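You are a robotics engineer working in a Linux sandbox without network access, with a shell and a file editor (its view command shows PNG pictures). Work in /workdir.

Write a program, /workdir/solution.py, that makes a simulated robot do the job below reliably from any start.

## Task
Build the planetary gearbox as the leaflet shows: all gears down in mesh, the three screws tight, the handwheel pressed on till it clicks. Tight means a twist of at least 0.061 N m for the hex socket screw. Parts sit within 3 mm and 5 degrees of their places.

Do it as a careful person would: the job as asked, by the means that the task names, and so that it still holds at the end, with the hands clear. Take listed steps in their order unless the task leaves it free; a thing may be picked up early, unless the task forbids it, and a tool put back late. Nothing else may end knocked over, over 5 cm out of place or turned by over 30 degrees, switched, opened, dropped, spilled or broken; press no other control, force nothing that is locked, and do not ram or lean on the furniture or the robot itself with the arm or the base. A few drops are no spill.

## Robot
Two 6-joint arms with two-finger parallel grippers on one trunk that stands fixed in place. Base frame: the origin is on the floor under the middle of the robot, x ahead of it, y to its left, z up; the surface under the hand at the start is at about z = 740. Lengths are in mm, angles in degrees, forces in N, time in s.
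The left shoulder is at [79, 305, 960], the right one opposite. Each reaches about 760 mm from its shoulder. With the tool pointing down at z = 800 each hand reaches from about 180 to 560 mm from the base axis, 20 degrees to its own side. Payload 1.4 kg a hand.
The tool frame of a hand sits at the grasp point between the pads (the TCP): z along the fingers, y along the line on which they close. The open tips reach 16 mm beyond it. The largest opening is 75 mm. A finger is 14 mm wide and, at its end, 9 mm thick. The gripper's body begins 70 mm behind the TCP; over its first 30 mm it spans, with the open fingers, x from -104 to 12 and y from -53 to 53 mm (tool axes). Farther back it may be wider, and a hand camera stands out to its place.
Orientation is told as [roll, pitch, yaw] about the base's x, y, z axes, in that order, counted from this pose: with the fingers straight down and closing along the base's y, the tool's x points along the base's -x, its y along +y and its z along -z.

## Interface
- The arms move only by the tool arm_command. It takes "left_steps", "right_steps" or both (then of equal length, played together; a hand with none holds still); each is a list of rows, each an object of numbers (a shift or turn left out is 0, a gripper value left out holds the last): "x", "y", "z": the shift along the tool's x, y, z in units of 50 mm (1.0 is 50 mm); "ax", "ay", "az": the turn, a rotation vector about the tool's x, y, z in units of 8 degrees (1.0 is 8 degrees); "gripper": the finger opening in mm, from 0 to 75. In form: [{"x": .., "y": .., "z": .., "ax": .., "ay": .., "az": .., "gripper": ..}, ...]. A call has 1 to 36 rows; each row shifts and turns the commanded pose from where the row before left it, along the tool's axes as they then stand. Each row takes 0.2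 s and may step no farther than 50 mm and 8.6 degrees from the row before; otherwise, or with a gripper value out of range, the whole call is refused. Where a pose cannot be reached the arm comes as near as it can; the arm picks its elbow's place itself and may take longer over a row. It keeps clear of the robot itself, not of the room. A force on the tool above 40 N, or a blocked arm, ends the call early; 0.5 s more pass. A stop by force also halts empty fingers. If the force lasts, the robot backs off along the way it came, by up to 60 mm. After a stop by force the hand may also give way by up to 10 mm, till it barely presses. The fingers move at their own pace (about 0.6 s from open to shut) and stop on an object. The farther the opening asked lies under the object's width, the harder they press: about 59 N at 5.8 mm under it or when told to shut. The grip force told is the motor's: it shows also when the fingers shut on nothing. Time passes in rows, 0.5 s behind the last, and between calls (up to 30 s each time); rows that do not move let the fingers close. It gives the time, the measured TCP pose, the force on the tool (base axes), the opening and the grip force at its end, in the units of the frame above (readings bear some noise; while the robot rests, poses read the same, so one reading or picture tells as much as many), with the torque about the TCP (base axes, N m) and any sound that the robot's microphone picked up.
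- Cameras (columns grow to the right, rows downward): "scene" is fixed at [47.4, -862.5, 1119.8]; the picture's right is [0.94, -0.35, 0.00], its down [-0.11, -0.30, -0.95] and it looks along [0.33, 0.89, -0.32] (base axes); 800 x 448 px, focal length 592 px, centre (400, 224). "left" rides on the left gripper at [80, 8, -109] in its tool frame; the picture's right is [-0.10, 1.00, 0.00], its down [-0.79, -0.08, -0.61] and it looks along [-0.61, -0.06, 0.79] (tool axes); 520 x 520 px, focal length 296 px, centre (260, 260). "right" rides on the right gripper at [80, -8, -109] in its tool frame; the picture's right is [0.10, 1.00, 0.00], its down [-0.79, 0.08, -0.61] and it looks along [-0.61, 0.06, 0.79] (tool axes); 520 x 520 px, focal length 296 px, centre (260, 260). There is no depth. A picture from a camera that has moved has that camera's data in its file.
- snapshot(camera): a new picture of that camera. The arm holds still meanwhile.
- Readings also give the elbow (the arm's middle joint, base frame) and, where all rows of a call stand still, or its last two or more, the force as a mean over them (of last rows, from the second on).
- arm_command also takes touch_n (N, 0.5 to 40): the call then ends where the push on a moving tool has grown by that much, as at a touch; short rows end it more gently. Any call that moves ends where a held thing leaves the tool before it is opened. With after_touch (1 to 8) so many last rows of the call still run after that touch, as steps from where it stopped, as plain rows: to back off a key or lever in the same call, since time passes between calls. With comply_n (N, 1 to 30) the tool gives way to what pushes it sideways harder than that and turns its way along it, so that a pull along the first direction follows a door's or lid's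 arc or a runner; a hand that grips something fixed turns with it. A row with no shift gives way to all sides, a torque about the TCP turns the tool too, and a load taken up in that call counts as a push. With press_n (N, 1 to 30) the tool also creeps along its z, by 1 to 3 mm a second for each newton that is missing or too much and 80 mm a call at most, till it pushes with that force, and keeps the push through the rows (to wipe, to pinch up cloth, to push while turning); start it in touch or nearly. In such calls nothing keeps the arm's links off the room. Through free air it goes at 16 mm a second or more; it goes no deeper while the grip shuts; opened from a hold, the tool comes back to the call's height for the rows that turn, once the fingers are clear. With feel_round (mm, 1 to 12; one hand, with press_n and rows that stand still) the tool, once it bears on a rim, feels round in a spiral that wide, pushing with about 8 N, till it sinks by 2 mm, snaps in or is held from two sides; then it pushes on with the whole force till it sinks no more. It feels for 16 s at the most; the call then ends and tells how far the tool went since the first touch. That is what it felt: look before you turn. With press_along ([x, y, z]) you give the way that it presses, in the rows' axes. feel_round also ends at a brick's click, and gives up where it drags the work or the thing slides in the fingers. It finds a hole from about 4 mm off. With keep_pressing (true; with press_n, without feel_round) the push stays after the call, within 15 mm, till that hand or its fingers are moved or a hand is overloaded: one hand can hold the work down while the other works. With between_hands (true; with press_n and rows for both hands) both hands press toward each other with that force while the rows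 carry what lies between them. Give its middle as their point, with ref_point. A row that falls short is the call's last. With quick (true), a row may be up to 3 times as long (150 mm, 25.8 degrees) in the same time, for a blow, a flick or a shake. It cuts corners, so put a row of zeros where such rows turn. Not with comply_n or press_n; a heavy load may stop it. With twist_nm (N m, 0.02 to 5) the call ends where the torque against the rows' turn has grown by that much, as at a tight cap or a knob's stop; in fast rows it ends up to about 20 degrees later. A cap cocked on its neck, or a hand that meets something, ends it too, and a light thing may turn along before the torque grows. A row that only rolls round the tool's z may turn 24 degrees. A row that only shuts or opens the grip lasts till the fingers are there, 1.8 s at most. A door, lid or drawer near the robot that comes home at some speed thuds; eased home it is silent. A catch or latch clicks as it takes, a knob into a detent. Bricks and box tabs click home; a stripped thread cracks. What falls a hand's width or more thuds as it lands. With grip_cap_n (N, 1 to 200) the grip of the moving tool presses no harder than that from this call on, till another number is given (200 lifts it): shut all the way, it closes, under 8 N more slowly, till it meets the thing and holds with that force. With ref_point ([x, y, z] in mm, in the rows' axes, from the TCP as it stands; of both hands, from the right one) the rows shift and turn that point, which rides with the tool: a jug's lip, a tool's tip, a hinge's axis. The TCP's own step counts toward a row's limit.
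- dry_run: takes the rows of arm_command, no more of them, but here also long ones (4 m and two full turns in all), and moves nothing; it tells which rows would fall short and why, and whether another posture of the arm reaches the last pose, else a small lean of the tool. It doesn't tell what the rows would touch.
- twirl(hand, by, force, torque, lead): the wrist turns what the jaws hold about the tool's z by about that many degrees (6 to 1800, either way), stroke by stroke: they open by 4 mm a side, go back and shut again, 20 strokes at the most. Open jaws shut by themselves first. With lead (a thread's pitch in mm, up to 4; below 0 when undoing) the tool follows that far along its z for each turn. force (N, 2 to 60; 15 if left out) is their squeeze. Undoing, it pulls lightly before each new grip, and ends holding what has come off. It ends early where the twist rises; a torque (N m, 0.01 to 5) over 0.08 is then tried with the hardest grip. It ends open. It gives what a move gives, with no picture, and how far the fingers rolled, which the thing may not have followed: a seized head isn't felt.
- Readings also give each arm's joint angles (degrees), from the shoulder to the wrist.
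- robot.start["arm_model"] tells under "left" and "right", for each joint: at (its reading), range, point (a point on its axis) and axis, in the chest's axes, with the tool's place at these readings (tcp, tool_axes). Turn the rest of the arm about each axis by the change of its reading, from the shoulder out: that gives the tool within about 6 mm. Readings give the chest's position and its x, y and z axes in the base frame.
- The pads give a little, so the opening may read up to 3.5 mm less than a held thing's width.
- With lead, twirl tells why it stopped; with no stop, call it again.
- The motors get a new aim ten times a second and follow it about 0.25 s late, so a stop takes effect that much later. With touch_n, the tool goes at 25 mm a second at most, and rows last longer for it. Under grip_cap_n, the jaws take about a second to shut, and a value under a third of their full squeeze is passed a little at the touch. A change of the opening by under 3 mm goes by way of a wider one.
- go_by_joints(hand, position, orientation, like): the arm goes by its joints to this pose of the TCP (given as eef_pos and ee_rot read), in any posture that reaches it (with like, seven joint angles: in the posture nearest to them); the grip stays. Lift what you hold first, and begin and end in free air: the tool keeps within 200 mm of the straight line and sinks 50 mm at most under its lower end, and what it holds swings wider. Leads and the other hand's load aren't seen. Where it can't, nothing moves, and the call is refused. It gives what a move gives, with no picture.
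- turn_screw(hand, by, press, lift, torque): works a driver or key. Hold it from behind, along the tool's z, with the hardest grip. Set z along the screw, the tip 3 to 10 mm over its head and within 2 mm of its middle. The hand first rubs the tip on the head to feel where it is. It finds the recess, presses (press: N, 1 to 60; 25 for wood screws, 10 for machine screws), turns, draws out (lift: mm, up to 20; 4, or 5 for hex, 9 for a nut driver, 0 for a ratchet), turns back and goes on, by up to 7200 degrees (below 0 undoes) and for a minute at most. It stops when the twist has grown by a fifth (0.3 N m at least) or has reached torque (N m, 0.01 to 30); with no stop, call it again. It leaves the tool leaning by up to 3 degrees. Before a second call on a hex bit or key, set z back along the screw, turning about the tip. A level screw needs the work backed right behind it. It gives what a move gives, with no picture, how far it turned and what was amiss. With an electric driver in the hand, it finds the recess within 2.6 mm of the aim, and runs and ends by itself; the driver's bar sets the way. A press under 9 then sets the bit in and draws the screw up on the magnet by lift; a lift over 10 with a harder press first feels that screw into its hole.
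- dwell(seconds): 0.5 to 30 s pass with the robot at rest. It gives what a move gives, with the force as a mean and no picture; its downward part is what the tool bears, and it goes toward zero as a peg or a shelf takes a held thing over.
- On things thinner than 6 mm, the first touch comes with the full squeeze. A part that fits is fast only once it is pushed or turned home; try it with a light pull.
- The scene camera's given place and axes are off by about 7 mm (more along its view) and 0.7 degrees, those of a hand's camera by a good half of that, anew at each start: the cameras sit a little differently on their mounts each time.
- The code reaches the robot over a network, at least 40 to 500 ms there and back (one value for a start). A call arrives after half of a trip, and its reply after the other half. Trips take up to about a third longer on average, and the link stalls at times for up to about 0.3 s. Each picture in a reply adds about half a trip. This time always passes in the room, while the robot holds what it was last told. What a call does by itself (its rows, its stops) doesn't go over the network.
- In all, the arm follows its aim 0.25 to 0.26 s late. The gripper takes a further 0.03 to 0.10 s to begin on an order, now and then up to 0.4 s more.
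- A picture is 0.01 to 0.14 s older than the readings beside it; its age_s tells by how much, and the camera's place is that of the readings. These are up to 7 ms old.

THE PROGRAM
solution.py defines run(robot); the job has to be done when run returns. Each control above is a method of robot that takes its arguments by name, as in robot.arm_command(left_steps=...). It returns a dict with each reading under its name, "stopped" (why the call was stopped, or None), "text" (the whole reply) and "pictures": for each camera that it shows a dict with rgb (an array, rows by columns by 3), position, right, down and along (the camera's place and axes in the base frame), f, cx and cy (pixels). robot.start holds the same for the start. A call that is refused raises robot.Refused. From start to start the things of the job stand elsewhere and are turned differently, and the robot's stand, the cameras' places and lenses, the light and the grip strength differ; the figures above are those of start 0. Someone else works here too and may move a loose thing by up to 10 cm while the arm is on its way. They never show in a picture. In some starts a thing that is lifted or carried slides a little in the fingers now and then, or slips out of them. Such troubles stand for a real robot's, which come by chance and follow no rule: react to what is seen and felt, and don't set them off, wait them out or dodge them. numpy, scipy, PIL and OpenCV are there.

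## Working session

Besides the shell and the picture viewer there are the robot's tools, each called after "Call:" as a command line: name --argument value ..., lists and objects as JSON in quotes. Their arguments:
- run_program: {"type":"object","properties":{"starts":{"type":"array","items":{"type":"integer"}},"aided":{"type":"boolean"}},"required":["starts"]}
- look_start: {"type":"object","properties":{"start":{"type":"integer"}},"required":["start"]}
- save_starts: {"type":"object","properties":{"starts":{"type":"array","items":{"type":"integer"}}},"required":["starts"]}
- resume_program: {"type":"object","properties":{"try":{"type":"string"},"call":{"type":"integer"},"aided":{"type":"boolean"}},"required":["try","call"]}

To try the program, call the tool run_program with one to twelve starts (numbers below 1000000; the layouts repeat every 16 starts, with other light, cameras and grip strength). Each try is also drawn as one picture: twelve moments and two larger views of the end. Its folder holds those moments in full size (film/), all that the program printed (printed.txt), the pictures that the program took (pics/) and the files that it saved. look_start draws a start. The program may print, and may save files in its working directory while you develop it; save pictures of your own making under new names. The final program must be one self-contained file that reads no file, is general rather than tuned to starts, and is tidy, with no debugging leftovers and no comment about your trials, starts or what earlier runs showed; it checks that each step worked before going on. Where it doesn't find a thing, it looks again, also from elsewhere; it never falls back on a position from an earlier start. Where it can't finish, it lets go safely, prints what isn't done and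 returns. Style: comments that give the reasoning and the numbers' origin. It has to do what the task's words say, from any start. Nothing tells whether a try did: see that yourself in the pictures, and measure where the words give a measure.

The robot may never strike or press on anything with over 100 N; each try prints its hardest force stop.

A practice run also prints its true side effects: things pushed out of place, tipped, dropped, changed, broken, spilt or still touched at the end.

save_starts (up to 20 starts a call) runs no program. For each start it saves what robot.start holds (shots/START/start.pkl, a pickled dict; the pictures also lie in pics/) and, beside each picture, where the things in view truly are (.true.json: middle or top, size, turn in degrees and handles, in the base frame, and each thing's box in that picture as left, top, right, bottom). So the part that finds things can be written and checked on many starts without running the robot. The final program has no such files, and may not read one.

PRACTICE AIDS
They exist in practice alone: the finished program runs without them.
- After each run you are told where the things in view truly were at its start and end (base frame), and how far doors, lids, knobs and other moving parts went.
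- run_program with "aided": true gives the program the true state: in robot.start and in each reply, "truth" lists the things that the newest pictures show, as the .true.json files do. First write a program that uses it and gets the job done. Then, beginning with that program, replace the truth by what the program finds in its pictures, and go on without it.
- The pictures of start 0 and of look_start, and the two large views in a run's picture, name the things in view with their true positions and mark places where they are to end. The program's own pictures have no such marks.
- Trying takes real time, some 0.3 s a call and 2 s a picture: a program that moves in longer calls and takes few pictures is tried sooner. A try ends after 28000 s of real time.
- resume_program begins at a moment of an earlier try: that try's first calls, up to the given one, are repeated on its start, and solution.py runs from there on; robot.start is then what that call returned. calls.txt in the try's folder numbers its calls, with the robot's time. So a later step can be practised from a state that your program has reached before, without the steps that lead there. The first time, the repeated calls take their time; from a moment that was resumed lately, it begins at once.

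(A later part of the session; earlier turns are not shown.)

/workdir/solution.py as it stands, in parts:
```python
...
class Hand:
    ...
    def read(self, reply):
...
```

```bash
cd /workdir; cat src/65_work.py dev/dbg.py dev/r7.py
```

```text
# ---------------------------------------------------------------- the job
# Heights of a part's underside in the base's frame: at rest, where it has to find its seat's mouth,
# and where it first meets anything. They were read from the arm when parts touched there.
HEIGHTS = {
    BEARING: (10.7, 28.0, 28.0),        # on a collar; the post
    SUN: (10.7, 21.0, 21.0),            # on a collar; the pin
    PLANET: (10.9, 17.7, 28.0),         # on its bearing; that bearing's rim; the post
    RING: (10.0, 22.0, 25.0),           # on the disc; the planets' teeth
    KEEPER: (26.5, 28.0, 48.7),         # the posts sink 1.5 mm into it; the sun's shaft
    SCREW: (28.5, 34.5, 34.5),          # on the mouth of a post's thread; the keeper
    HANDWHEEL: (39.0, 48.7, 48.7),      # clicked home; the sun's shaft
}
KEEPER_TOP = HEIGHTS[KEEPER][0] + KEEPER.height
# Where a part is aimed from try to try (mm along the camera's view and across it).
SEARCH = [(0, 0), (0, 0), (-0.7, 0), (0.7, 0), (0, 0.7), (0, -0.7), (-1.4, 0), (1.4, 0)]
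PUSH = 4.0                      # N; enough to seat a part, and to keep the loose base from sliding
# An M5 screw goes 0.8 mm a turn, so its head meets the keeper after about 2000 degrees.
PITCH, HEAD_GAP, NEARLY_HOME = 0.8, 4.3, 1700.0
SCREW_OPENING = 20.0
TIGHT = 0.085                   # N m beyond the wrist's friction: the task's 0.061 with room for the reading's noise


class Job(Survey):

    # ------------------------------------------------------------ moving parts

    def travel(self, hand, goal, opening=None):
        """Bring a hand to a pose over the bench, with the other one out of its way."""
        for other in self.hands:
            if other is not hand and flat(other.pose.p - self.parking(other).p) > 40:
                self.park(other)
        hand.trail = TRAIL_DOWN
        load = None if hand.thing is None else hand.thing.kind.hull(hand.hold.inverse())
        way = clear_way(hand, self.room(hand.thing), goal, round(max(hand.opening, opening or 0)), load)
        hand.go(way[0], step=20)
        hand.go(way[1], step=35, grip=opening)
        hand.go(goal, step=20)

    def refind(self, hand, thing, reach, any_yaw=False):
        """Take a picture and correct a loose thing's pose."""
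        view = hand.look()
        key = self.board.at([[x, y, HANDLE_BOTTOM + z] for x in (-39, 39) for y in (-13, 13) for z in (-3, 30)])
        pose = thing.kind.fit(view, thing.pose, reach, [key], any_yaw)
        note(" refind", thing.kind.name, pose.p - thing.pose.p, wrap(pose.yaw - thing.pose.yaw), pose.score, pose.share)
        snap(view, "find", thing.kind, pose)
        if pose.score < 0.55 or pose.share < 0.4:
            raise Trouble(f"the {thing.kind.name} is not where it was")
        thing.pose = nearest_alike(thing.kind, pose, thing.pose.yaw)
        if thing.kind is BEARING and self.on_board(thing.pose.p):
            self.see_pegs(view, thing, [key, BEARING.hull(thing.pose, 1)])

    def see_pegs(self, view, thing, hidden):
        """A bearing on the board may lie flat, sit on a peg or lean on a peg's shoulder."""
        board = BOARD.match(view, view.tinted(dark), view.free_of(hidden).astype(np.float32), self.board, 5, 1.0, [-1, 0, 1])
        if board.score > 0.45:
            self.board = board
        pegs = self.board.at([[*peg, 0] for peg in PEGS])
        top = view.locate(view.project(thing.pose.at([0, 0, BEARING.height])), TABLE + PEG_SHOULDER + BEARING.height)
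        if thing.pose.p[2] < TABLE + BOARD_TOP + 3 and min(map(flat, top - pegs)) < 6:
            thing.pose = Pose(top - UP * BEARING.height, thing.pose.R)
        # Lying flat, its middle is at least 17 mm from a peg's.
        thing.askew = 6 < min(map(flat, thing.pose.p - pegs)) < 16.5
        note(" pegs", min(map(flat, thing.pose.p - pegs)), thing.askew, board.score)

    def pick(self, hand, thing, hold):
        kind, grip = thing.kind, GRIPS[thing.kind]
        self.travel(hand, (thing.pose @ hold).moved(UP * HOVER), grip.opening)
        self.refind(hand, thing, 15, any_yaw=True)
        above = thing.pose.p[2] - TABLE - BOARD_TOP * self.on_board(thing.pose.p)
        for _ in range(3):
            # The open tips touch the ground beside the part: that tells its height better than any picture.
            touch = (thing.pose @ hold).moved(-UP * (above + grip.tips))
            hand.descend(touch, beyond=7, height=HOVER - 5)
            error = hand.pose.p[2] - touch.p[2]
            note(" touch", hand.pose.p - touch.p, turn_vector(hand.pose.R @ touch.R.T), hand.force)
            if abs(error) < 5:
                thing.pose = thing.pose.moved(UP * error)
            self.refind(hand, thing, 6)
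            if abs(error) < 5:
                break
        else:
            raise Trouble("something lies beside the " + kind.name)
        for _ in range(3):
            off = hold.R.T @ ((thing.pose.inverse() @ hand.pose).p - hold.p)
            note(" at grasp", off)
            if abs(off[0]) < 2 and abs(off[1]) < min(grip.width / 6, 2.5) and abs(off[2]) < 2.2 + grip.tips * (grip.tips < 2):
                break
            hand.descend(thing.pose @ hold, height=30)
        if hand.touching:
            hand.ease()
        hand.set_grip(0)
        note(" shut", hand.opening, hand.reply[hand.name + "_finger_force"], ((thing.pose @ hold).inverse() @ hand.pose).p)
        hand.thing, hand.hold = thing, thing.pose.inverse() @ hand.pose
        self.draw_clear(hand)
        hand.rise(35)
        self.see_held(hand.look(), 6)

    def draw_clear(self, hand):
        """A standing screw topples at a touch, so a part beside one is drawn away before it is lifted."""
        thing = hand.thing
        rim = thing.pose.at([[*point, 1.0] for layer in thing.kind.layers for point in along_line(layer[2][0], 4)])
        if all(min(map(flat, rim - other.pose.p)) > 10 for other in self.loose if other.kind is SCREW and other is not thing):
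            return
        room = self.room(thing)
        shift = max(circle(8, 0, 16), key=lambda shift: room.gaps(rim + shift).min())
        note(" draw clear", shift, room.gaps(rim).min(), room.gaps(rim + shift).min())
        hand.follow([hand.pose.moved(shift * share) for share in np.linspace(0.2, 1, 5)], 0)

    def see_held(self, view, reach):
        """Correct the held part's place in the fingers."""
        hand = view.hand
        kind, before = hand.thing.kind, view.tool @ hand.hold.inverse()
        pose = kind.fit(view, before, reach, any_yaw=False)
        snap(view, "held", kind, pose)
        note(" held", (view.tool.inverse() @ pose).p, view.tool.R.T @ (pose.p - before.p), wrap(pose.yaw - before.yaw), pose.score, pose.share, hand.opening)
        if not hand.holds():
            raise Trouble(f"the {kind.name} is not in the fingers")
        if pose.score > 0.55:
            hand.hold = pose.inverse() @ view.tool

    def let_go(self, hand):
        hand.ease()
        hand.set_grip(GRIPS[hand.thing.kind].width + 7)
        hand.thing = hand.hold = None
        hand.rise(50)

    def put_down(self, hand, taker=None):
        """Set the held part on a free place of the bench; taker is the grasp that is to take it from there."""
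        thing = hand.thing
        spot = self.free_spot(thing, hand, taker)
        self.travel(hand, (spot @ hand.hold).moved(UP * 35))
        self.see_held(hand.look(), 3)
        hand.descend(spot @ hand.hold, beyond=7)
        note(" put down", spot.p, hand.part.p - spot.p, hand.force)
        thing.pose, thing.askew = Pose([*hand.part.p[:2], TABLE], rz(hand.part.yaw)), False
        self.let_go(hand)

    # ------------------------------------------------------------ planning

    def seats(self, kind):
        """Where a part of this kind may go next, in the base's frame; gears are turned so that they mesh."""
        rest = HEIGHTS[kind][0]
        if kind is RING:
            # The ring turns 18/48 as far as a planet; a planet's tooth on its post's line meets a gap of the ring.
            turns = np.array([planet.pose.yaw for planet in self.placed(PLANET)])
            return [Pose([0, 0, rest], rz(np.mean(turns[0] + wrap(turns - turns[0], 20)) * 18 / 48))]
        if kind.count == 1:
            return [Pose([0, 0, rest])]
        # A planet turns 12/18 as far as the sun, the other way; a tooth of the sun meets its gap.
        yaw = 10 - self.placed(SUN)[0].pose.yaw * 12 / 18 if kind is PLANET else 0
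        places = [polar(POST_CIRCLE, angle, rest) for angle in POST_ANGLES]
        return [Pose(place, rz(yaw)) for place in places
                if all(flat(thing.pose.p - place) > 10 for thing in self.placed(kind))]

    def best_seat(self, hand, room, kind, hold):
        seats = [self.base @ seat for seat in self.seats(kind)]
        return best_place(hand, room, kind, seats, hold, self.base.p[2] + HEIGHTS[kind][0])

    def free_spot(self, thing, giver, taker):
        """A bare place among the parts where one hand can set a thing down and a given grasp take it again."""
        kind, room = thing.kind, self.room(thing)
        hand, lean, way = taker or (giver, 0, GRIPS[kind].ways[0])
        grid = np.array([[x, y, TABLE] for x in range(220, 560, 15) for y in range(-450, 450, 15)])
        gaps = room.gaps(grid + UP) - kind.radius
        bare = self.bench.bare(grid[:, None] + np.vstack([circle(kind.radius + 8, 0, 12), [[0, 0, 0]]])).mean(1)
        inside = np.array([cv2.pointPolygonTest(self.area, (float(x), float(y)), True) for x, y, _ in grid])
        reaches = [np.linalg.norm((grid - shoulder(arm.side))[:, :2], axis=1) for arm in (giver, hand)]
        rough = (4 * ramp(gaps, 45, 5) ** 2 + 3 * (1 - bare) + 3 * ramp(inside, 0, -40) + ramp(grid[:, 0], 280, 220)
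                 + 2 * ramp(reaches[0], 380, 520) + 3 * ramp(reaches[1], 380, 500)
                 + np.linalg.norm(grid - self.base.p, axis=1) / 400)
        rough[(gaps < 5) | (inside < -40) | (bare < 0.4)] = np.inf
        options = []
        while rough.min() < np.inf and len(options) < 150:
            best = int(np.argmin(rough))
            options += [(rough[best], Pose(grid[best], rz(yaw))) for yaw in np.arange(0, kind.period or 1, 30)]
            rough[np.linalg.norm(grid - grid[best], axis=1) < 40] = np.inf

        def cost_of(spot):
            cost = best_place(giver, room, kind, [spot], giver.hold)[0]
            return cost if cost == np.inf else cost + best_pick(hand, room, Thing(kind, spot), lean, way)[0]
        spot = cheapest(options, cost_of)[1]
        if spot is None:
            raise Trouble(f"there is no room to set the {kind.name} down")
        return best_place(giver, room, kind, [spot], giver.hold)[1]

    def fetch(self, thing):
        """Take a loose part so that it can be built in; tells the hand.

        Where no grasp suits both its place and its seat, it is first set down where one does.
        """
        kind, room = thing.kind, self.room(thing)
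        grasps = list(product(self.hands, LEANS, GRIPS[kind].ways))
        fitting = [((grasp[1] / 10) ** 2, grasp) for grasp in grasps if abs(grasp[1]) <= 21]

        @lru_cache(maxsize=None)
        def placing(hand, lean, way):
            return self.best_seat(hand, room, kind, holding(kind, way, lean))[0]

        @lru_cache(maxsize=None)
        def picking(hand, lean, way):
            return best_pick(hand, room, thing, lean, way)
        onto, taker = cheapest(fitting, lambda grasp: placing(*grasp))
        if taker is None:
            raise Trouble(f"no hand reaches the seat of the {kind.name}")
        for relays in range(4):
            picking.cache_clear()
            direct, grasp = cheapest(fitting, lambda grasp: picking(*grasp)[0] + placing(*grasp))
            detour = onto + 3 * (1 + relays)
            if direct > detour:
                lift, giver = cheapest([((grasp[1] / 25) ** 2, grasp) for grasp in grasps], lambda grasp: picking(*grasp)[0])
                if giver is None:
                    raise Trouble(f"no hand can take the {kind.name}")
                detour += lift
            hand, lean, way = grasp = grasp if direct <= detour else giver
            note("==", kind.name, thing.pose.p, "direct" if direct <= detour else "relay", hand.name, lean, picking(*grasp)[0], onto, direct, detour, "t", hand.reply["time_s"])
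            thing.pose = picking(*grasp)[1]
            self.pick(hand, thing, holding(kind, way, lean))
            if direct <= detour and not thing.askew:
                return hand
            self.put_down(hand, taker)
        raise Trouble(f"the {kind.name} could not be brought to its seat")

    # ------------------------------------------------------------ building

    def sighted(self, view, thing):
        """A built part's pose as this view shows it, in the base's frame."""
        pose = self.base @ thing.pose
        hidden = view.hand.load(view.tool)
        for other in self.built:
            place = self.base @ other.pose
            if other is not thing and other.kind is not BEARING and thing.kind in (SUN, PLANET) and (
                    other.kind is RING or flat(place.p - view.camera.p) < flat(pose.p - view.camera.p)):
                hidden = hidden + other.kind.solids(place)
        seen = thing.kind.fit(view, pose, 6, hidden)
        local = self.base.inverse() @ seen
        local.score = seen.score * (seen.share > 0.35)
        snap(view, "after", thing.kind, seen) if thing is self.built[-1] and not view.hand.thing else 0
        note(" built", thing.kind.name, rz(self.base.yaw - view.tool.yaw - 180) @ (local.p - thing.pose.p), wrap(local.yaw - thing.pose.yaw, thing.kind.period or 1), seen.score, seen.share)
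        return local

    def see_gears(self, view, kind):
        """Note how the gears stand with which a part of this kind has to mesh."""
        for gear in self.placed({PLANET: SUN, RING: PLANET}.get(kind)):
            seen = self.sighted(view, gear)
            if seen.score > 0.7:
                gear.pose = Pose(gear.pose.p, rz(seen.yaw))

    def approach(self, hand):
        """Carry the held part over its seat, which is told in the base's frame."""
        kind = hand.thing.kind
        for _ in range(3):
            seat = self.best_seat(hand, self.room(hand.thing), kind, hand.hold)[1]
            if seat is None:
                raise Trouble(f"the hand does not reach the seat of the {kind.name}")
            seat, before = self.base.inverse() @ seat, self.base
            self.travel(hand, (self.base @ Pose([*seat.p[:2], HEIGHTS[kind][2] + 36], seat.R)) @ hand.hold)
            view = hand.look()
            self.see_held(view, 5)
            if not self.see_base(view, 6):
                hand.go(within_reach(hand, hand.pose.moved(UP * 70)), rest=2)
                if not self.find_base([view, hand.look()]):
                    raise Trouble("the base is not where it was")
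            elif flat(self.base.p - before.p) < 12:
                self.see_gears(view, kind)
                return seat
        raise Trouble("the base does not stay in its place")

    def insert(self, hand):
        """Lower the held part onto a seat, and tell that seat."""
        kind, seat, aside = hand.thing.kind, self.approach(hand), np.zeros(3)
        rest, entry, first = HEIGHTS[kind]

        def tool(height):
            meshed = nearest_alike(kind, self.seats(kind)[0], seat.yaw)
            return self.base @ Pose([*seat.p[:2], height], meshed.R) @ hand.hold

        def part():
            return self.base.inverse() @ hand.part

        def check(held):
            view = hand.look()
            if held:
                self.see_held(view, 3)
            snap(view, "tried", kind, hand.part) if not held else 0
            self.see_base(view, 3)
            self.see_gears(view, kind)
        # A trial run stops just short of the work: it shows how the joints trail there.
        hand.descend(tool(first + (9 if kind is SCREW else 4)))
        check(True)
        note(" @ trial", where(self, hand, seat), hand.trail)
        hand.heard = ""
        for along, across in SEARCH:
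            dither = rz(hand.pose.yaw + 180) @ [along, across, 0]
            hand.descend(tool(entry).moved(aside + dither), beyond=5, height=30 + first - entry)
            note(" @ in", where(self, hand, seat), hand.force, "aside", rz(-hand.pose.yaw - 180) @ aside, along, across)
            for _ in range(2):
                height = part().p[2]
                hand.press(max(height - rest, 0) if height < entry - 3 else 1, PUSH)
                note(" @ on", where(self, hand, seat), hand.force)
                if not rest + 1.5 < part().p[2] < min(entry - 3, height - 1):
                    break
            if part().p[2] > rest + 2 and (kind in (PLANET, RING) or part().p[2] < entry - 2):
                # Teeth that stand on teeth, and a part that sticks in its fit, come free when it is rocked.
                swing = 120 / max(kind.radius, 20)
                hand.swivel(hand.part.p, swing * np.array([0.5, 1, 0.5, 0, -0.5, -1, -0.5, 0]), PUSH)
                hand.press(max(part().p[2] - rest, 0) if part().p[2] < entry - 2 else 1, PUSH)
                note(" @ rocked", where(self, hand, seat), hand.force)
            check(kind is not SCREW)        # the dark hole would pass for the screw's tip
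            note(" @ down", where(self, hand, seat), hand.force)
            if kind is HANDWHEEL and part().p[2] < entry - 3 and not hand.heard:
                hand.press(2, 2.5 * PUSH)
            if hand.heard if kind is HANDWHEEL else part().p[2] < rest + 2.5:
                return Pose(seat.p, rz(part().yaw) if kind is not KEEPER else seat.R)
            miss = self.base.R @ (part().p - seat.p) * [1, 1, 0] - dither
            aside = aside - 0.5 * miss * min(1.0, 2.0 / max(flat(miss), 0.1))
        raise Trouble(f"the {kind.name} did not go down")

    def add(self, kind):
        things = [thing for thing in self.loose if thing.kind is kind]
        if not things:
            raise Trouble(f"a {kind.name} was not found")
        thing = min(things, key=lambda thing: flat(thing.pose.p - self.base.p))
        hand = self.fetch(thing)
        thing.pose = self.insert(hand)
        self.loose.remove(thing)
        self.built.append(thing)
        self.let_go(hand)
        view = hand.look()
        self.see_base(view)
        self.sighted(view, thing)

    # ------------------------------------------------------------ the screws

    def strokes(self, screw, leans):
        """The hand, lean and yaws (clockwise) of the longest stroke round a screw."""
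        room, place = self.room(screw), self.base.at([*screw.pose.p[:2], KEEPER_TOP - 8])
        options = []
        for hand, lean in product(self.hands, leans):
            yaws = hand.outward(place) + np.arange(105, -106, -7.0)
            tools = [Pose(place) @ holding(SCREW, yaw, lean) for yaw in yaws]
            free = [min(hand.spare(tool), hand.spare(tool.moved(UP * 35))) > 6
                    and room.clearance(tool, (8, SCREW_OPENING), self.base.p[2] + KEEPER_TOP + 1) > 2 for tool in tools]
            for good, run in groupby(zip(yaws, free), lambda pair: pair[1]):
                run = [yaw for yaw, _ in run]
                if good and len(run) > 4:
                    options.append((len(run) - lean - flat(place - shoulder(hand.side)) / 100, hand, lean, run))
        if not options:
            raise Trouble("no hand can turn a screw")
        return max(options, key=lambda option: option[0])[1:]

    def take_head(self, hand, screw, yaw, lean):
        """Shut the fingers on a screw's head. They must stay off the keeper, or the screw would pull them onto it."""
        tips = max(HEAD_GAP + 1 - screw.turned * PITCH / 360, 2.6)
        leeway_z = 0.7 if tips < 3.5 else 1.3

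        def goal():
            place = self.base.at([*screw.pose.p[:2], KEEPER_TOP + tips - GRIPS[SCREW].tips])
            return Pose(place) @ holding(SCREW, yaw, lean)
        for _ in range(6):
            hand.descend(goal(), height=26)
            view = hand.look()
            snap(view, "head", SCREW, self.base @ Pose([*screw.pose.p[:2], KEEPER_TOP - 10]))
            if not self.see_base(view, 5) and not self.find_base([view]):
                raise Trouble("the base is not where it was")
            off = hand.pose.p - goal().p
            note("  regrip", rz(-yaw) @ off, tips, self.base.yaw, self.head_height(view, screw), "t", hand.reply["time_s"])
            if flat(off) < 1.8 and abs(off[2]) < leeway_z:
                hand.set_grip(3.0)
                if hand.opening > 5:
                    return
                hand.set_grip(SCREW_OPENING)
        raise Trouble("the fingers did not get hold of a screw's head")

    def head_height(self, view, screw):
        """How high a screw's head stands above the keeper: it is seen from aside, and stays over its post."""
        head = self.base @ Pose([*screw.pose.p[:2], KEEPER_TOP + 1])
        seen = HEAD.fit(view, head, 4)
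        away = head.inverse().at(view.camera.p) - [0, 0, HEAD.height / 2]
        return 1 - head.inverse().at(seen.p)[:2] @ away[:2] / (away[:2] @ away[:2]) * away[2], seen.score

    def tighten(self, screw):
        """Drive a screw in with the fingers, stroke by stroke, until it resists twice in a row.

        The robot's own twirl lets these soft arms wander off the head, so each stroke starts from a
        fresh, checked grip. The pads slip at about twice the twist asked for, which spares the thread.
        """
        plans = {False: self.strokes(screw, (0, 7, 14)), True: self.strokes(screw, (0,))}
        resisted, last = 0, None
        for _ in range(60):
            late = screw.turned > NEARLY_HOME or resisted > 0
            hand, lean, yaws = plans[late]
            if late:        # short and slow, round the middle of the reach
                start = yaws[max(len(yaws) // 2 - 5, 0)]
                angles = np.arange(-3.0, max(yaws[-1] - start, -72), -3.0)
            else:
                start, angles = yaws[0], np.array(yaws[1:]) - yaws[0]
            if hand is not last:
                note("== tighten", hand.name, lean, len(yaws) * 7, len(plans[True][2]) * 7)
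                self.travel(hand, Pose(self.base.at([*screw.pose.p[:2], KEEPER_TOP + 25])) @ holding(SCREW, start, lean), SCREW_OPENING)
                last = hand
            self.take_head(hand, screw, start, lean)
            centre, before = self.base.at(screw.pose.p), hand.pose.yaw
            hand.swivel(centre, [0], PUSH)
            note("   pushed", hand.twist, hand.opening, hand.reply[hand.name + "_finger_force"], hand.force)
            stopped = hand.swivel(centre, angles, PUSH, twist_nm=TIGHT * (1 if late else 1.6))["stopped"]
            angle = (before - hand.pose.yaw + 20) % 360 - 20
            note("   stroke", screw.turned, angle, angles[-1], hand.twist, hand.aim - hand.q, hand.force, hand.opening)
            screw.turned += angle
            resisted = resisted + 1 if stopped and hand.opening > 5 and (angle < 25 or not resisted) else 0
            hand.ease()
            hand.set_grip(SCREW_OPENING)
            if resisted > 2 and screw.turned > NEARLY_HOME or screw.turned > 3000:
                screw.tight = True
                hand.rise(40)
                return
        raise Trouble("a screw did not get tight")

    # ------------------------------------------------------------ the whole

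    def make_safe(self):
        """Set down what is held, and take both hands away."""
        for hand in self.hands:
            if hand.thing is not None and hand.holds():
                hand.rise(45)
                self.put_down(hand)
            elif hand.pose.p[2] < 830:
                hand.set_grip(hand.opening + 8)
                hand.rise(45)
            hand.thing = hand.hold = None
        for hand in self.hands:
            self.park(hand)

    def persist(self, step, *arguments):
        """Do a step; when it fails, start it over from a new look at the bench."""
        for failures in range(4):
            try:
                return step(*arguments)
            except Trouble as trouble:
                print(f"Looking again, as {trouble}.")
                note("!! trouble", trouble)
                self.make_safe()
                self.look_again(failures)
        step(*arguments)

    def build(self):
        self.survey()
        for kind in PARTS:
            while len(self.placed(kind)) < kind.count:
                self.persist(self.add, kind)
            for screw in self.placed(SCREW):
                if not screw.tight:
                    self.persist(self.tighten, screw)
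        self.make_safe()

# ---- development only
import pickle, time
np.set_printoptions(suppress=True, linewidth=200, precision=2)
_log = open("log.txt", "a")
def note(*a):
    def f(x):
        return f"{x:.2f}" if isinstance(x, (float, np.floating)) else " ".join(map(f, x)) if isinstance(x, (tuple, list)) else "[" + " ".join(f"{v:.1f}" for v in x.ravel()) + "]" if isinstance(x, np.ndarray) else str(x)
    print(*map(f, a), file=_log, flush=True)
def keep(name, obj):
    pickle.dump(obj, open(name + ".pkl", "wb"))
def freeze(job):
    """Picklable state of a job."""
    return dict(base=(job.base.p, job.base.R), hands=[dict(name=h.name, offsets=h.offsets, mount=(h.mount.p, h.mount.R),
        fingers=h.fingers and h.fingers[1], sightings=[(q, s.p, s.R) for q, s in h.sightings]) for h in job.hands])
def frozen_view(v):
    return dict(hand=v.hand.name, rgb=v.rgb.astype(np.uint8), q=v.q, opening=v.opening, focal=v.focal, centre=v.centre)

_snaps = []
def snap(view, tag, kind=None, pose=None):
    d = frozen_view(view); d.update(offsets=view.hand.offsets, mount=(view.hand.mount.p, view.hand.mount.R), tag=tag,
        kind=kind and kind.name, pose=pose and (pose.p, pose.R))
    _snaps.append(0)
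    note("   #", len(_snaps) - 1, tag)
    with open("snaps.pkl" if __name__ != "sol" else "/dev/null", "ab") as f:
        pickle.dump(d, f)
def thaw_job(robot, path):
    S = pickle.load(open(path, "rb"))
    job = Job(robot)
    for h, d in zip(job.hands, S["state"]["hands"]):
        h.offsets, h.mount = d["offsets"], Pose(*d["mount"])
    job.base, job.board = Pose(*S["state"]["base"]), Pose(*S["board"])
    job.bench = Bench.__new__(Bench); job.bench.__dict__.update(S["bench"])
    K = {k.name: k for k in PARTS}
    job.loose = [Thing(K[n], Pose(p, R)) for n, p, R in S["loose"]]
    job.built = [Thing(K[n], Pose(p, R)) for n, p, R in S.get("built", [])]
    return job
def freeze_job(job, name):
    keep(name, dict(state=freeze(job), loose=[(t.kind.name, t.pose.p, t.pose.R) for t in job.loose], built=[(t.kind.name, t.pose.p, t.pose.R) for t in job.built],
        board=(job.board.p, job.board.R), bench=job.bench.__dict__))

def torques(h):
    q = h.q; P = forward(q, h.side); Q = forward(q + 0.01 * np.eye(6), h.side)
    J = np.column_stack([(Q.p - P.p) / 1000 / np.radians(0.01), [turn_vector(R @ P.R.T) / 0.01 for R in Q.R]])
    return J @ np.concatenate([h.force, h.reply[h.name + "_moment"]])
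class Counted:
    def __init__(s, robot, n): s.r, s.n = robot, n
    def __getattr__(s, k):
        f = getattr(s.r, k)
        if k in ("start", "Refused"): return f
        def g(**a):
            s.n += 1
            return f(**a)
        return g

def where(job, hand, seat):
    p = job.base.inverse() @ hand.part
    return np.array([*(rz(job.base.yaw - hand.pose.yaw - 180) @ (p.p - seat.p))[:2], p.p[2], wrap(p.yaw - seat.yaw), *p.R[:2, 2] * 57.3])
def run(robot):
    import traceback
    cv2.setNumThreads(1)
    job = Job(robot)
    try:
        job.build()
    except Exception:
        note(traceback.format_exc()); print("failed", len(job.built))
```

```bash
cd /workdir; cat dev/build.sh; dev/build.sh dev/dbg.py dev/r7.py; python3 -c "import ast;ast.parse(open('solution.py').read())"; ls runs | tail -8
```

```text
#!/bin/bash
# build.sh [extra files...]  -> solution.py ; dev/sol.py is the importable library
cd /workdir; cat src/*.py > dev/sol.py; cat src/*.py "$@" > solution.py; python3 -m pyflakes solution.py 2>/dev/null; python3 -c "import ast;ast.parse(open('solution.py').read())"
cat dev/dbg.py | sed 's/open("log.txt", "a")/__import__("sys").stdout/' >> dev/sol.py
021_start49
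021_start52
021_start55
021_start62
022_start59
022_start65
022_start68
022_start71
```

Call:
run_program --starts '[80,81,83,87]'

```text
start 80: the program ran to its end; ended at 2460 s after 1378 calls; force stops 0; side effects: pg sun is still touched; picture: runs/023_start80/film.png
truly, at the start (base frame, mm): gearbox base middle [278.0, -87.0, 754.0], turned -42.0 degrees; ball bearing middle [435.0, -194.0, 761.0], turned -90.0 degrees; planet gear middle [556.0, 236.0, 747.0], turned 148.0 degrees; ball bearing middle [412.0, -238.0, 755.0], turned -125.0 degrees; planet gear middle [356.0, 292.0, 747.0], turned -169.0 degrees; ball bearing middle [411.0, -290.0, 755.0], turned -114.0 degrees; planet gear middle [423.0, -78.0, 747.0], turned 123.0 degrees; sun gear middle [510.0, -401.0, 759.0], turned 83.0 degrees; ring gear middle [318.0, 171.0, 747.0], turned -108.0 degrees; three-armed keeper middle [482.0, 54.0, 744.0], turned -51.0 degrees; hex socket screw middle [454.0, -136.0, 747.0], turned 66.0 degrees; hex socket screw middle [467.0, 129.0, 747.0], turned -154.0 degrees; hex socket screw middle [326.0, -407.0, 747.0], turned 27.0 degrees; handwheel middle [310.0, -266.0, 748.0], turned 153.0 degrees; tee handle hex key middle [420.0, -341.0, 813.0], turned 0.0 degrees; planetary gearbox leaflet middle [667.0, -130.0, 873.0], turned -88.0 degrees
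truly, at the end (base frame, mm): gearbox base middle [269.0, -78.0, 754.0], turned -56.0 degrees; planet gear middle [243.0, -64.0, 758.0], turned 153.0 degrees; planet gear middle [272.0, -108.0, 758.0], turned 93.0 degrees; planet gear middle [294.0, -61.0, 758.0], turned 113.0 degrees; sun gear middle [269.0, -78.0, 770.0], turned 110.0 degrees; ring gear middle [270.0, -78.0, 757.0], turned -83.0 degrees; three-armed keeper middle [271.0, -89.0, 770.0], turned -176.0 degrees; hex socket screw middle [272.0, -108.0, 772.0], turned 56.0 degrees; hex socket screw middle [294.0, -61.0, 776.0], turned 157.0 degrees; hex socket screw middle [242.0, -65.0, 776.0], turned 57.0 degrees; handwheel middle [310.0, -266.0, 748.0], turned 153.0 degrees; model plinth middle [371.0, 462.0, 749.0], turned -90.0 degrees; tee handle hex key middle [418.0, -343.0, 813.0], turned 9.0 degrees; planetary gearbox leaflet middle [667.0, -130.0, 873.0], turned -88.0 degrees; belly rib middle [399.0, 711.0, 785.0], turned -90.0 degrees; hind leg piece middle [455.0, 717.0, 790.0], turned -90.0 degrees
Looking again, as the base is not where it was.
Looking again, as the planet did not go down.
Looking again, as the base is not where it was.
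Looking again, as the keeper is not where it was.
Looking again, as the base is not where it was.
Looking again, as the base is not where it was.
Looking again, as the base is not where it was.
Looking again, as the base is not where it was.
Looking again, as the base is not where it was.
failed 12

start 81: the program ran to its end; ended at 673 s after 364 calls; force stops 0; side effects: none; picture: runs/023_start81/film.png
truly, at the start (base frame, mm): gearbox base middle [408.0, -127.0, 754.0], turned -94.0 degrees; ball bearing middle [485.0, -244.0, 761.0], turned -90.0 degrees; planet gear middle [379.0, 258.0, 747.0], turned -116.0 degrees; ball bearing middle [457.0, -285.0, 755.0], turned -86.0 degrees; planet gear middle [575.0, 200.0, 747.0], turned -175.0 degrees; ball bearing middle [470.0, -350.0, 755.0], turned -88.0 degrees; planet gear middle [534.0, 137.0, 747.0], turned 127.0 degrees; sun gear middle [543.0, -255.0, 759.0], turned -139.0 degrees; ring gear middle [350.0, 53.0, 747.0], turned 61.0 degrees; three-armed keeper middle [502.0, 5.0, 744.0], turned -180.0 degrees; hex socket screw middle [530.0, -140.0, 747.0], turned -85.0 degrees; hex socket screw middle [461.0, -450.0, 747.0], turned -52.0 degrees; hex socket screw middle [379.0, -247.0, 747.0], turned -123.0 degrees; handwheel middle [327.0, -299.0, 748.0], turned 128.0 degrees; tee handle hex key middle [470.0, -391.0, 813.0], turned 0.0 degrees; planetary gearbox leaflet middle [711.0, -130.0, 873.0], turned -92.0 degrees
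truly, at the end (base frame, mm): gearbox base middle [407.0, -127.0, 754.0], turned -94.0 degrees; ball bearing middle [437.0, -129.0, 754.0], turned -62.0 degrees; planet gear middle [379.0, 258.0, 747.0], turned -116.0 degrees; ball bearing middle [394.0, -101.0, 754.0], turned -56.0 degrees; planet gear middle [575.0, 200.0, 747.0], turned -175.0 degrees; ball bearing middle [470.0, -350.0, 755.0], turned -88.0 degrees; planet gear middle [534.0, 137.0, 747.0], turned 127.0 degrees; ring gear middle [350.0, 53.0, 747.0], turned 61.0 degrees; three-armed keeper middle [502.0, 5.0, 744.0], turned -180.0 degrees; hex socket screw middle [530.0, -140.0, 747.0], turned -85.0 degrees; hex socket screw middle [461.0, -450.0, 747.0], turned -52.0 degrees; hex socket screw middle [379.0, -247.0, 747.0], turned -123.0 degrees; handwheel middle [327.0, -299.0, 748.0], turned 128.0 degrees; tee handle hex key middle [470.0, -391.0, 813.0], turned 0.0 degrees; model plinth middle [421.0, 412.0, 749.0], turned -90.0 degrees; planetary gearbox leaflet middle [711.0, -130.0, 873.0], turned -92.0 degrees
Looking again, as the bearing is not where it was.
Looking again, as the bearing is not where it was.
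Looking again, as the bearing is not where it was.
Looking again, as the bearing is not where it was.
failed 2

start 83: the program ran to its end; ended at 2349 s after 1549 calls; force stops 0; side effects: none; picture: runs/023_start83/film.png
truly, at the start (base frame, mm): gearbox base middle [382.0, 57.0, 754.0], turned -88.0 degrees; ball bearing middle [445.0, -86.0, 755.0], turned -94.0 degrees; planet gear middle [355.0, 392.0, 747.0], turned 59.0 degrees; ball bearing middle [485.0, -90.0, 761.0], turned -90.0 degrees; planet gear middle [544.0, 347.0, 747.0], turned -126.0 degrees; ball bearing middle [485.0, -136.0, 761.0], turned -90.0 degrees; planet gear middle [598.0, 418.0, 747.0], turned -65.0 degrees; sun gear middle [487.0, 59.0, 759.0], turned 108.0 degrees; ring gear middle [340.0, 233.0, 747.0], turned -82.0 degrees; three-armed keeper middle [537.0, 163.0, 744.0], turned -27.0 degrees; hex socket screw middle [288.0, 8.0, 747.0], turned -36.0 degrees; hex socket screw middle [550.0, 1.0, 747.0], turned -120.0 degrees; hex socket screw middle [451.0, 165.0, 747.0], turned -92.0 degrees; handwheel middle [327.0, -63.0, 748.0], turned 49.0 degrees; tee handle hex key middle [470.0, -191.0, 813.0], turned 0.0 degrees
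truly, at the end (base frame, mm): gearbox base middle [383.0, 51.0, 754.0], turned -90.0 degrees; planet gear middle [368.0, 26.0, 758.0], turned -50.0 degrees; planet gear middle [413.0, 51.0, 758.0], turned 167.0 degrees; planet gear middle [368.0, 77.0, 758.0], turned -51.0 degrees; sun gear middle [383.0, 51.0, 770.0], turned 152.0 degrees; ring gear middle [383.0, 51.0, 757.0], turned -106.0 degrees; three-armed keeper middle [394.0, 51.0, 770.0], turned -90.0 degrees; hex socket screw middle [368.0, 77.0, 772.0], turned -53.0 degrees; hex socket screw middle [413.0, 52.0, 775.0], turned -161.0 degrees; hex socket screw middle [368.0, 25.0, 772.0], turned -162.0 degrees; handwheel middle [327.0, -63.0, 748.0], turned 49.0 degrees; tee handle hex key middle [470.0, -191.0, 813.0], turned 0.0 degrees; planetary gearbox leaflet middle [737.0, 130.0, 873.0], turned -84.0 degrees
Looking again, as the base is not where it was.
Looking again, as the base is not where it was.
Looking again, as the base is not where it was.
Looking again, as the base is not where it was.
Looking again, as the base is not where it was.
failed 12

start 87: the program ran to its end; ended at 816 s after 480 calls; force stops 0; side effects: none; picture: runs/023_start87/film.png
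truly, at the start (base frame, mm): gearbox base middle [352.0, 19.0, 754.0], turned 93.0 degrees; ball bearing middle [444.0, -111.0, 755.0], turned -97.0 degrees; planet gear middle [364.0, 316.0, 747.0], turned 92.0 degrees; ball bearing middle [485.0, -140.0, 761.0], turned -90.0 degrees; planet gear middle [477.0, 331.0, 747.0], turned -131.0 degrees; ball bearing middle [467.0, -197.0, 755.0], turned -112.0 degrees; planet gear middle [534.0, 25.0, 747.0], turned 49.0 degrees; sun gear middle [338.0, -89.0, 759.0], turned 148.0 degrees; ring gear middle [382.0, 194.0, 747.0], turned -103.0 degrees; three-armed keeper middle [526.0, 148.0, 744.0], turned 6.0 degrees; hex socket screw middle [486.0, 281.0, 747.0], turned -6.0 degrees; hex socket screw middle [477.0, 14.0, 747.0], turned 158.0 degrees; hex socket screw middle [558.0, -78.0, 747.0], turned -164.0 degrees; handwheel middle [387.0, -266.0, 748.0], turned 44.0 degrees; tee handle hex key middle [470.0, -241.0, 813.0], turned 0.0 degrees; planetary gearbox leaflet middle [721.0, 165.0, 873.0], turned -86.0 degrees
truly, at the end (base frame, mm): gearbox base middle [350.0, 18.0, 754.0], turned 93.0 degrees; ball bearing middle [364.0, 45.0, 754.0], turned -76.0 degrees; planet gear middle [364.0, 316.0, 747.0], turned 92.0 degrees; ball bearing middle [366.0, -7.0, 754.0], turned -43.0 degrees; planet gear middle [477.0, 331.0, 747.0], turned -131.0 degrees; ball bearing middle [467.0, -197.0, 755.0], turned -112.0 degrees; planet gear middle [534.0, 25.0, 747.0], turned 49.0 degrees; sun gear middle [338.0, -89.0, 759.0], turned 148.0 degrees; ring gear middle [382.0, 194.0, 747.0], turned -103.0 degrees; three-armed keeper middle [526.0, 148.0, 744.0], turned 6.0 degrees; hex socket screw middle [486.0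, 281.0, 747.0], turned -6.0 degrees; hex socket screw middle [477.0, 14.0, 747.0], turned 158.0 degrees; hex socket screw middle [558.0, -78.0, 747.0], turned -164.0 degrees; handwheel middle [387.0, -266.0, 748.0], turned 44.0 degrees; tee handle hex key middle [470.0, -241.0, 813.0], turned 0.0 degrees; model plinth middle [421.0, 562.0, 749.0], turned -90.0 degrees
Looking again, as the bearing did not go down.
Looking again, as the bearing is not where it was.
Looking again, as the bearing is not where it was.
Looking again, as the bearing is not where it was.
Looking again, as the bearing is not where it was.
failed 2
```

```bash
cd /workdir; grep -v '#' runs/023_start81/log.txt | cut -c1-200 | sed -n '15,140p'
```

```text
board [479.2 -376.3 740.0] 0.00 [481.7 -382.6 740.0] 1.95 0.75 [483.0 -381.4 740.0] 1.74 0.72 [482.3 -380.7 740.0] 1.86 0.84 [480.6 -382.9 740.0] 2.14 0.87
stock ring gear [349.8 61.8 740.0] 3.92 13
stock keeper [502.5 30.9 740.0] 4.03 14
stock planet [370.8 269.2 740.0] 3.66 11
stock planet [527.4 153.0 740.0] 2.89 11
stock planet [566.2 217.3 740.0] 1.92 8
stock handwheel [337.6 -293.8 740.0] 4.93 14
stock sun gear [553.1 -242.3 740.0] 4.42 16
stock bearing [466.8 -274.3 752.0] 2.98 11
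stock bearing [497.6 -234.2 752.0] 2.49 10
stock bearing [481.8 -339.9 752.0] 1.35 6
stock screw [388.4 -239.2 740.0] 6.64 19
stock screw [534.5 -127.6 740.0] 4.37 14
stock screw [476.3 -440.3 740.0] 1.95 6
== bearing [497.6 -234.2 752.0] direct right 0 0.23 0.00 0.23 3.00 t 68.20
 refind bearing [-1.5 0.4 0.0] 0.00 0.74 1.00
 pegs 0.51 False 0.57
 touch [-0.6 0.3 -0.1] [0.3 -0.1 0.1] [-1.3 -0.3 4.0]
 refind bearing [-0.4 0.3 0.0] 0.00 0.73 1.00
 pegs 1.00 False 0.00
 at grasp [0.2 0.0 6.5]
 at grasp [-0.1 -0.7 -0.9]
 shut 20.40 50.90 [0.0 -0.5 -0.1]
 held [0.7 0.0 16.6] [0.7 -0.4 -0.0] 0.00 0.73 0.78 20.40
 held [0.7 -0.1 16.6] [-0.1 -0.1 -0.0] 0.00 0.69 0.78 20.40
 base [0.3 -0.4 0.8] -0.20 [-0.0 0.1] 80 2
 held [0.6 -0.2 16.6] [-0.1 -0.1 0.0] 0.00 0.72 0.78 20.40
 base [-0.4 0.9 -0.6] 0.05 [0.1 0.1] 75 2
 @ trial [0.3 -1.0 33.8 -0.3 -0.1 0.3] [0.4 0.8 0.2 -0.3 0.0 0.0]
 @ in [0.5 0.0 28.4 -0.1 -0.2 0.0] [0.7 0.5 5.2] aside [0.0 0.0 0.0] 0 0
 @ on [0.1 0.1 27.9 -0.2 -0.2 0.0] [0.5 0.2 10.2]
 held [0.6 -0.2 16.6] [-0.0 0.0 0.0] 0.00 0.72 0.78 20.40
 base [-0.5 -0.1 -0.7] 0.02 [0.2 0.0] 74 2
 @ down [0.5 -0.0 28.7 -0.2 -0.1 0.1] [0.5 0.2 10.2]
 @ in [-0.6 0.3 22.6 -0.0 0.1 -0.2] [0.5 -0.1 1.2] aside [-0.3 0.0 0.0] 0 0
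 @ on [-1.2 0.0 11.5 -0.0 0.2 -0.1] [1.0 -0.7 10.0]
 held [0.5 -0.1 16.6] [-0.1 0.1 0.0] 0.00 0.56 0.78 20.40
 base [-0.4 0.3 -0.1] -0.11 [0.2 -0.0] 70 2
 @ down [-0.9 -0.3 11.5 0.1 0.2 -0.1] [1.0 -0.7 10.0]
 base [-0.1 0.1 1.5] 0.30 [0.1 0.0] 84 3
 built bearing [-0.2 0.1 -0.0] 0.00 0.67 1.00
== bearing [466.8 -274.3 752.0] direct right 0 0.00 0.01 0.01 3.01 t 192.10
 refind bearing [-0.4 -0.5 0.0] 0.00 0.82 1.00
 pegs 29.19 False 0.51
 touch [0.4 0.4 -0.3] [-0.4 -0.2 0.4] [0.0 -0.8 4.9]
 refind bearing [-0.6 -0.5 0.0] 0.00 0.77 1.00
 pegs 28.72 False 0.53
 at grasp [-1.0 0.8 0.5]
 shut 20.70 51.50 [-1.2 1.2 0.2]
 held [0.9 -0.0 16.3] [-0.3 1.1 -0.0] 0.00 0.72 0.80 20.70
 held [0.8 -0.1 16.3] [-0.1 -0.1 0.0] 0.00 0.72 0.80 20.70
 base [0.3 -0.8 -0.2] 0.25 [0.2 -0.2] 96 2
 held [0.8 -0.1 16.3] [-0.0 -0.0 0.0] 0.00 0.74 0.80 20.70
 base [0.4 0.7 -0.8] 0.34 [0.1 -0.3] 92 2
 @ trial [-0.1 -0.5 31.9 -0.5 0.1 0.1] [0.4 0.7 0.2 -0.1 0.0 0.0]
 @ in [-0.7 0.1 24.0 0.1 -0.1 -0.3] [0.2 -0.6 0.6] aside [0.0 0.0 0.0] 0 0
 @ on [-1.5 0.3 10.3 0.1 -0.0 -0.4] [-1.8 -1.1 8.9]
 held [0.8 -0.0 16.3] [-0.1 0.1 -0.0] 0.00 0.57 0.80 20.70
 base [-0.7 -0.2 -0.7] 0.53 [0.1 -0.2] 90 1
 @ down [-0.5 0.2 11.0 -0.4 -0.1 -0.4] [-1.8 -1.1 8.9]
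 base [0.0 -0.3 1.4] -1.01 [0.4 -0.2] 103 3
 built bearing [-0.1 -0.1 0.0] 0.00 0.67 1.00
== bearing [481.8 -339.9 752.0] direct right -14 2.36 0.03 4.54 5.71 t 230.80
 refind bearing [-1.4 -1.6 0.0] 0.00 0.87 1.00
 pegs 19.97 False 0.71
 touch [0.7 -0.4 0.8] [0.1 -0.1 -0.1] [-2.0 0.2 4.3]
 refind bearing [1.1 -12.8 0.0] 0.00 0.00 0.00
!! trouble the bearing is not where it was
 spot [-1.5 -4.4 -0.7] 1.00
 base [-0.7 -1.4 -1.0] 0.00 [-0.1 0.5] 94 3
board [481.5 -379.1 740.0] 0.00 [482.0 -381.7 740.0] 1.44 0.75 [481.8 -383.2 740.0] 2.05 0.84 [481.4 -383.2 740.0] 1.90 0.85 [483.3 -381.1 740.0] 1.86 0.80
stock ring gear [349.6 62.4 740.0] 3.82 13
stock keeper [501.3 32.1 740.0] 3.22 12
stock planet [370.8 270.4 740.0] 4.11 12
stock planet [527.5 153.5 740.0] 3.62 12
stock planet [566.2 217.9 740.0] 2.28 9
stock handwheel [337.0 -294.5 740.0] 3.08 10
stock sun gear [552.0 -242.4 740.0] 2.04 7
stock bearing [481.7 -340.3 752.0] 1.29 5
stock screw [387.9 -240.1 740.0] 4.68 14
stock screw [476.0 -440.9 740.0] 2.51 7
stock screw [533.9 -126.3 740.0] 2.34 9
== bearing [481.7 -340.3 752.0] direct right -14 1.48 0.03 3.63 4.83 t 282.40
 refind bearing [-1.0 -0.7 0.0] 0.00 0.85 1.00
 pegs 20.40 False 0.77
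 touch [0.7 -0.9 0.9] [0.3 -0.1 -0.6] [0.2 -0.7 4.0]
 refind bearing [1.1 -12.8 0.0] 0.00 0.00 0.00
!! trouble the bearing is not where it was
 spot [3.7 4.3 0.3] 1.00
 base [1.1 1.6 1.2] 120.15 [0.2 -0.1] 120 3
board [480.7 -378.8 740.0] 0.00 [481.6 -382.0 740.0] 1.34 0.75 [481.8 -383.1 740.0] 2.04 0.85 [481.6 -383.5 740.0] 1.99 0.84 [483.3 -381.1 740.0] 1.79 0.80
stock ring gear [349.6 62.2 740.0] 3.50 12
stock keeper [500.8 32.1 740.0] 3.28 12
stock planet [370.6 270.4 740.0] 4.00 11
stock planet [527.2 153.3 740.0] 3.69 12
stock planet [566.4 217.9 740.0] 2.10 8
stock handwheel [337.0 -294.6 740.0] 2.95 9
stock sun gear [551.6 -242.3 740.0] 1.84 6
stock bearing [481.8 -340.4 752.0] 1.50 5
stock screw [388.0 -240.1 740.0] 4.68 14
stock screw [534.3 -127.0 740.0] 2.86 11
stock screw [476.0 -440.9 740.0] 2.59 7
== bearing [481.8 -340.4 752.0] direct right -14 1.43 0.03 3.61 4.78 t 391.00
 refind bearing [-1.2 -1.2 0.0] 0.00 0.85 1.00
 pegs 20.35 False 0.75
 touch [0.2 -0.1 0.7] [0.1 -0.1 0.3] [-0.8 -0.5 4.9]
 refind bearing [1.1 -12.8 0.0] 0.00 0.00 0.00
!! trouble the bearing is not where it was
 spot [2.1 1.3 -0.9] 1.00
 base [0.1 -0.3 0.2] 119.99 [0.1 -0.1] 118 3
board [480.9 -378.8 740.0] 0.00 [482.5 -381.6 740.0] 1.80 0.74 [481.7 -382.8 740.0] 2.08 0.85 [481.4 -383.2 740.0] 1.95 0.85 [483.3 -381.2 740.0] 1.78 0.79
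stock ring gear [349.6 62.4 740.0] 3.70 13
stock keeper [501.0 32.2 740.0] 3.28 12
stock planet [370.6 270.4 740.0] 4.00 11
stock planet [527.3 153.5 740.0] 3.70 12
stock planet [566.4 217.8 740.0] 2.08 8
stock handwheel [337.0 -294.6 740.0] 3.12 10
stock sun gear [551.6 -242.2 740.0] 1.85 6
stock bearing [481.6 -340.3 752.0] 1.15 4
stock screw [388.0 -240.0 740.0] 4.73 14
stock screw [475.8 -440.9 740.0] 2.57 7
stock screw [533.6 -125.6 740.0] 1.75 7
== bearing [481.6 -340.3 752.0] direct right -14 1.50 0.03 3.68 4.85 t 494.00
 refind bearing [-0.9 -1.6 0.0] 0.00 0.85 1.00
 pegs 20.55 False 0.75
 touch [-0.5 0.3 0.8] [-0.0 -0.2 -0.4] [-2.2 -0.3 4.8]
```

```bash
cd /workdir; cat dev/sn.py dev/off.py
```

```text
from off import *
K={k.name:k for k in PARTS}
def snaps(run):
    out=[];f=open(f'/workdir/runs/{run}/snaps.pkl','rb')
    while 1:
        try: out.append(pickle.load(f))
        except EOFError: return out
def sview(d):
    H={n:Hand(FR(R0),n) for n in('left','right')};return mkview(H,d)
def crop(d,w=130,S=300,draw=True,at=None):
    v=sview(d);pose=Pose(*d['pose']) if d['pose'] else None;k=K.get(d['kind'])
    c=v.project(at if at is not None else pose.at([0,0,k.height/2]) if pose else v.tool.at([0,0,30]))
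    M=np.array([[-S/w,0,S/2+c[0]*S/w],[0,-S/w,S/2+c[1]*S/w]]);im=cv2.warpAffine(u8(v.rgb),M,(S,S),flags=cv2.INTER_CUBIC)
    if pose and draw:
        for b,t,O,_,_ in k.layers:
            for o in O:
                p=v.project(pose.at(np.column_stack([o,0*o[:,0]+t])))@M[:,:2].T+M[:,2]
                for x,y in p[::max(1,len(p)//20) if len(p)<60 else 1]: cv2.circle(im,(int(round(x)),int(round(y))),0,(0,255,0),2 if len(p)<60 else 1)
    return im
if __name__=='__main__':
    D=snaps(sys.argv[1]);w=int(sys.argv[2]);S=int(sys.argv[3]);ims=[]
    idx=[i for a in sys.argv[5:] for i in (range(int(a.split('-')[0]),int(a.split('-')[-1])+1))]
    for i in idx:
        if i>=len(D): continue
        im=crop(D[i],w,S);cv2.putText(im,f"{i} {D[i]['tag']}",(3,14),0,.5,(0,255,255),1);ims.append(im)
    show(ims,int(sys.argv[4]))
from sol import *
import glob,sys
class FR:
    def __init__(s,r): s.start=r
R0=pickle.load(open('/workdir/shots/0/start.pkl','rb'))
def thaw(state):
    H={}
    for d in state['hands']:
        h=Hand(FR(R0),d['name']);h.offsets=d['offsets'];h.mount=Pose(*d['mount']);H[h.name]=h;h.sightings=[(q,Pose(p,R)) for q,p,R in d["sightings"]];h._f=d["fingers"]
    return H
def mkview(H,d):
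    v=View.__new__(View);v.hand=H[d['hand']];v.rgb=d['rgb'].astype(np.float32);v.q=d['q'];v.opening=d['opening'];v.focal=d['focal'];v.centre=d['centre'];v.size=np.array([520,520]);v.tints={};v.sighted={}
    if 'offsets' in d: v.hand.offsets=d['offsets'];v.hand.mount=Pose(*d['mount'])
    v.update();return v
def load(path):
    S,H,V=_load(path)
    for h in H.values(): h.fingers=[v for v in V if v.hand is h][0],h._f
    return S,H,V
def _load(path):
    S=pickle.load(open(path,'rb'));H=thaw(S['state']);return S,H,[mkview(H,d) for d in S['views']]
def u8(im): return np.ascontiguousarray(np.clip(im,0,255).astype(np.uint8)[...,::-1])
def show(ims,cols,size=None,out='/workdir/view/a.png'):
    ims=[cv2.resize(i,(size,size),interpolation=cv2.INTER_CUBIC if size>i.shape[0] else cv2.INTER_AREA) if size else i for i in ims]
    ims=[np.dstack([i]*3) if i.ndim==2 else i for i in ims]
    while len(ims)%cols: ims.append(0*ims[0])
    cv2.imwrite(out,np.vstack([np.hstack(ims[i:i+cols]) for i in range(0,len(ims),cols)]))
def top(im): return np.ascontiguousarray(im.transpose(1,0,2)[::-1,::-1] if im.ndim==3 else im.T[::-1,::-1])
import json
def truth(s):
    T={}
    for f in glob.glob(f'/workdir/shots/{s%16}/pics/*.true.json'):
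        d=json.load(open(f));d=d if isinstance(d,list) else d['things']
        for t in d: T[tuple(t['centre'])]=t
    return list(T.values())
def mkjob(path):
    S,H,V=load(path);j=Job(FR(R0));j.hands=[H['right'],H['left']];j.views=V;j.base=Pose(*S['state']['base']);return j

def stocked(run):
    j=mkjob(f'/workdir/runs/{run}/survey.pkl');j.refine();j.bench=Bench(j.views);j.take_stock()
    j.area=cv2.convexHull(np.float32([t.pose.p[:2] for t in j.loose]+[j.base.p[:2]]));return j
```

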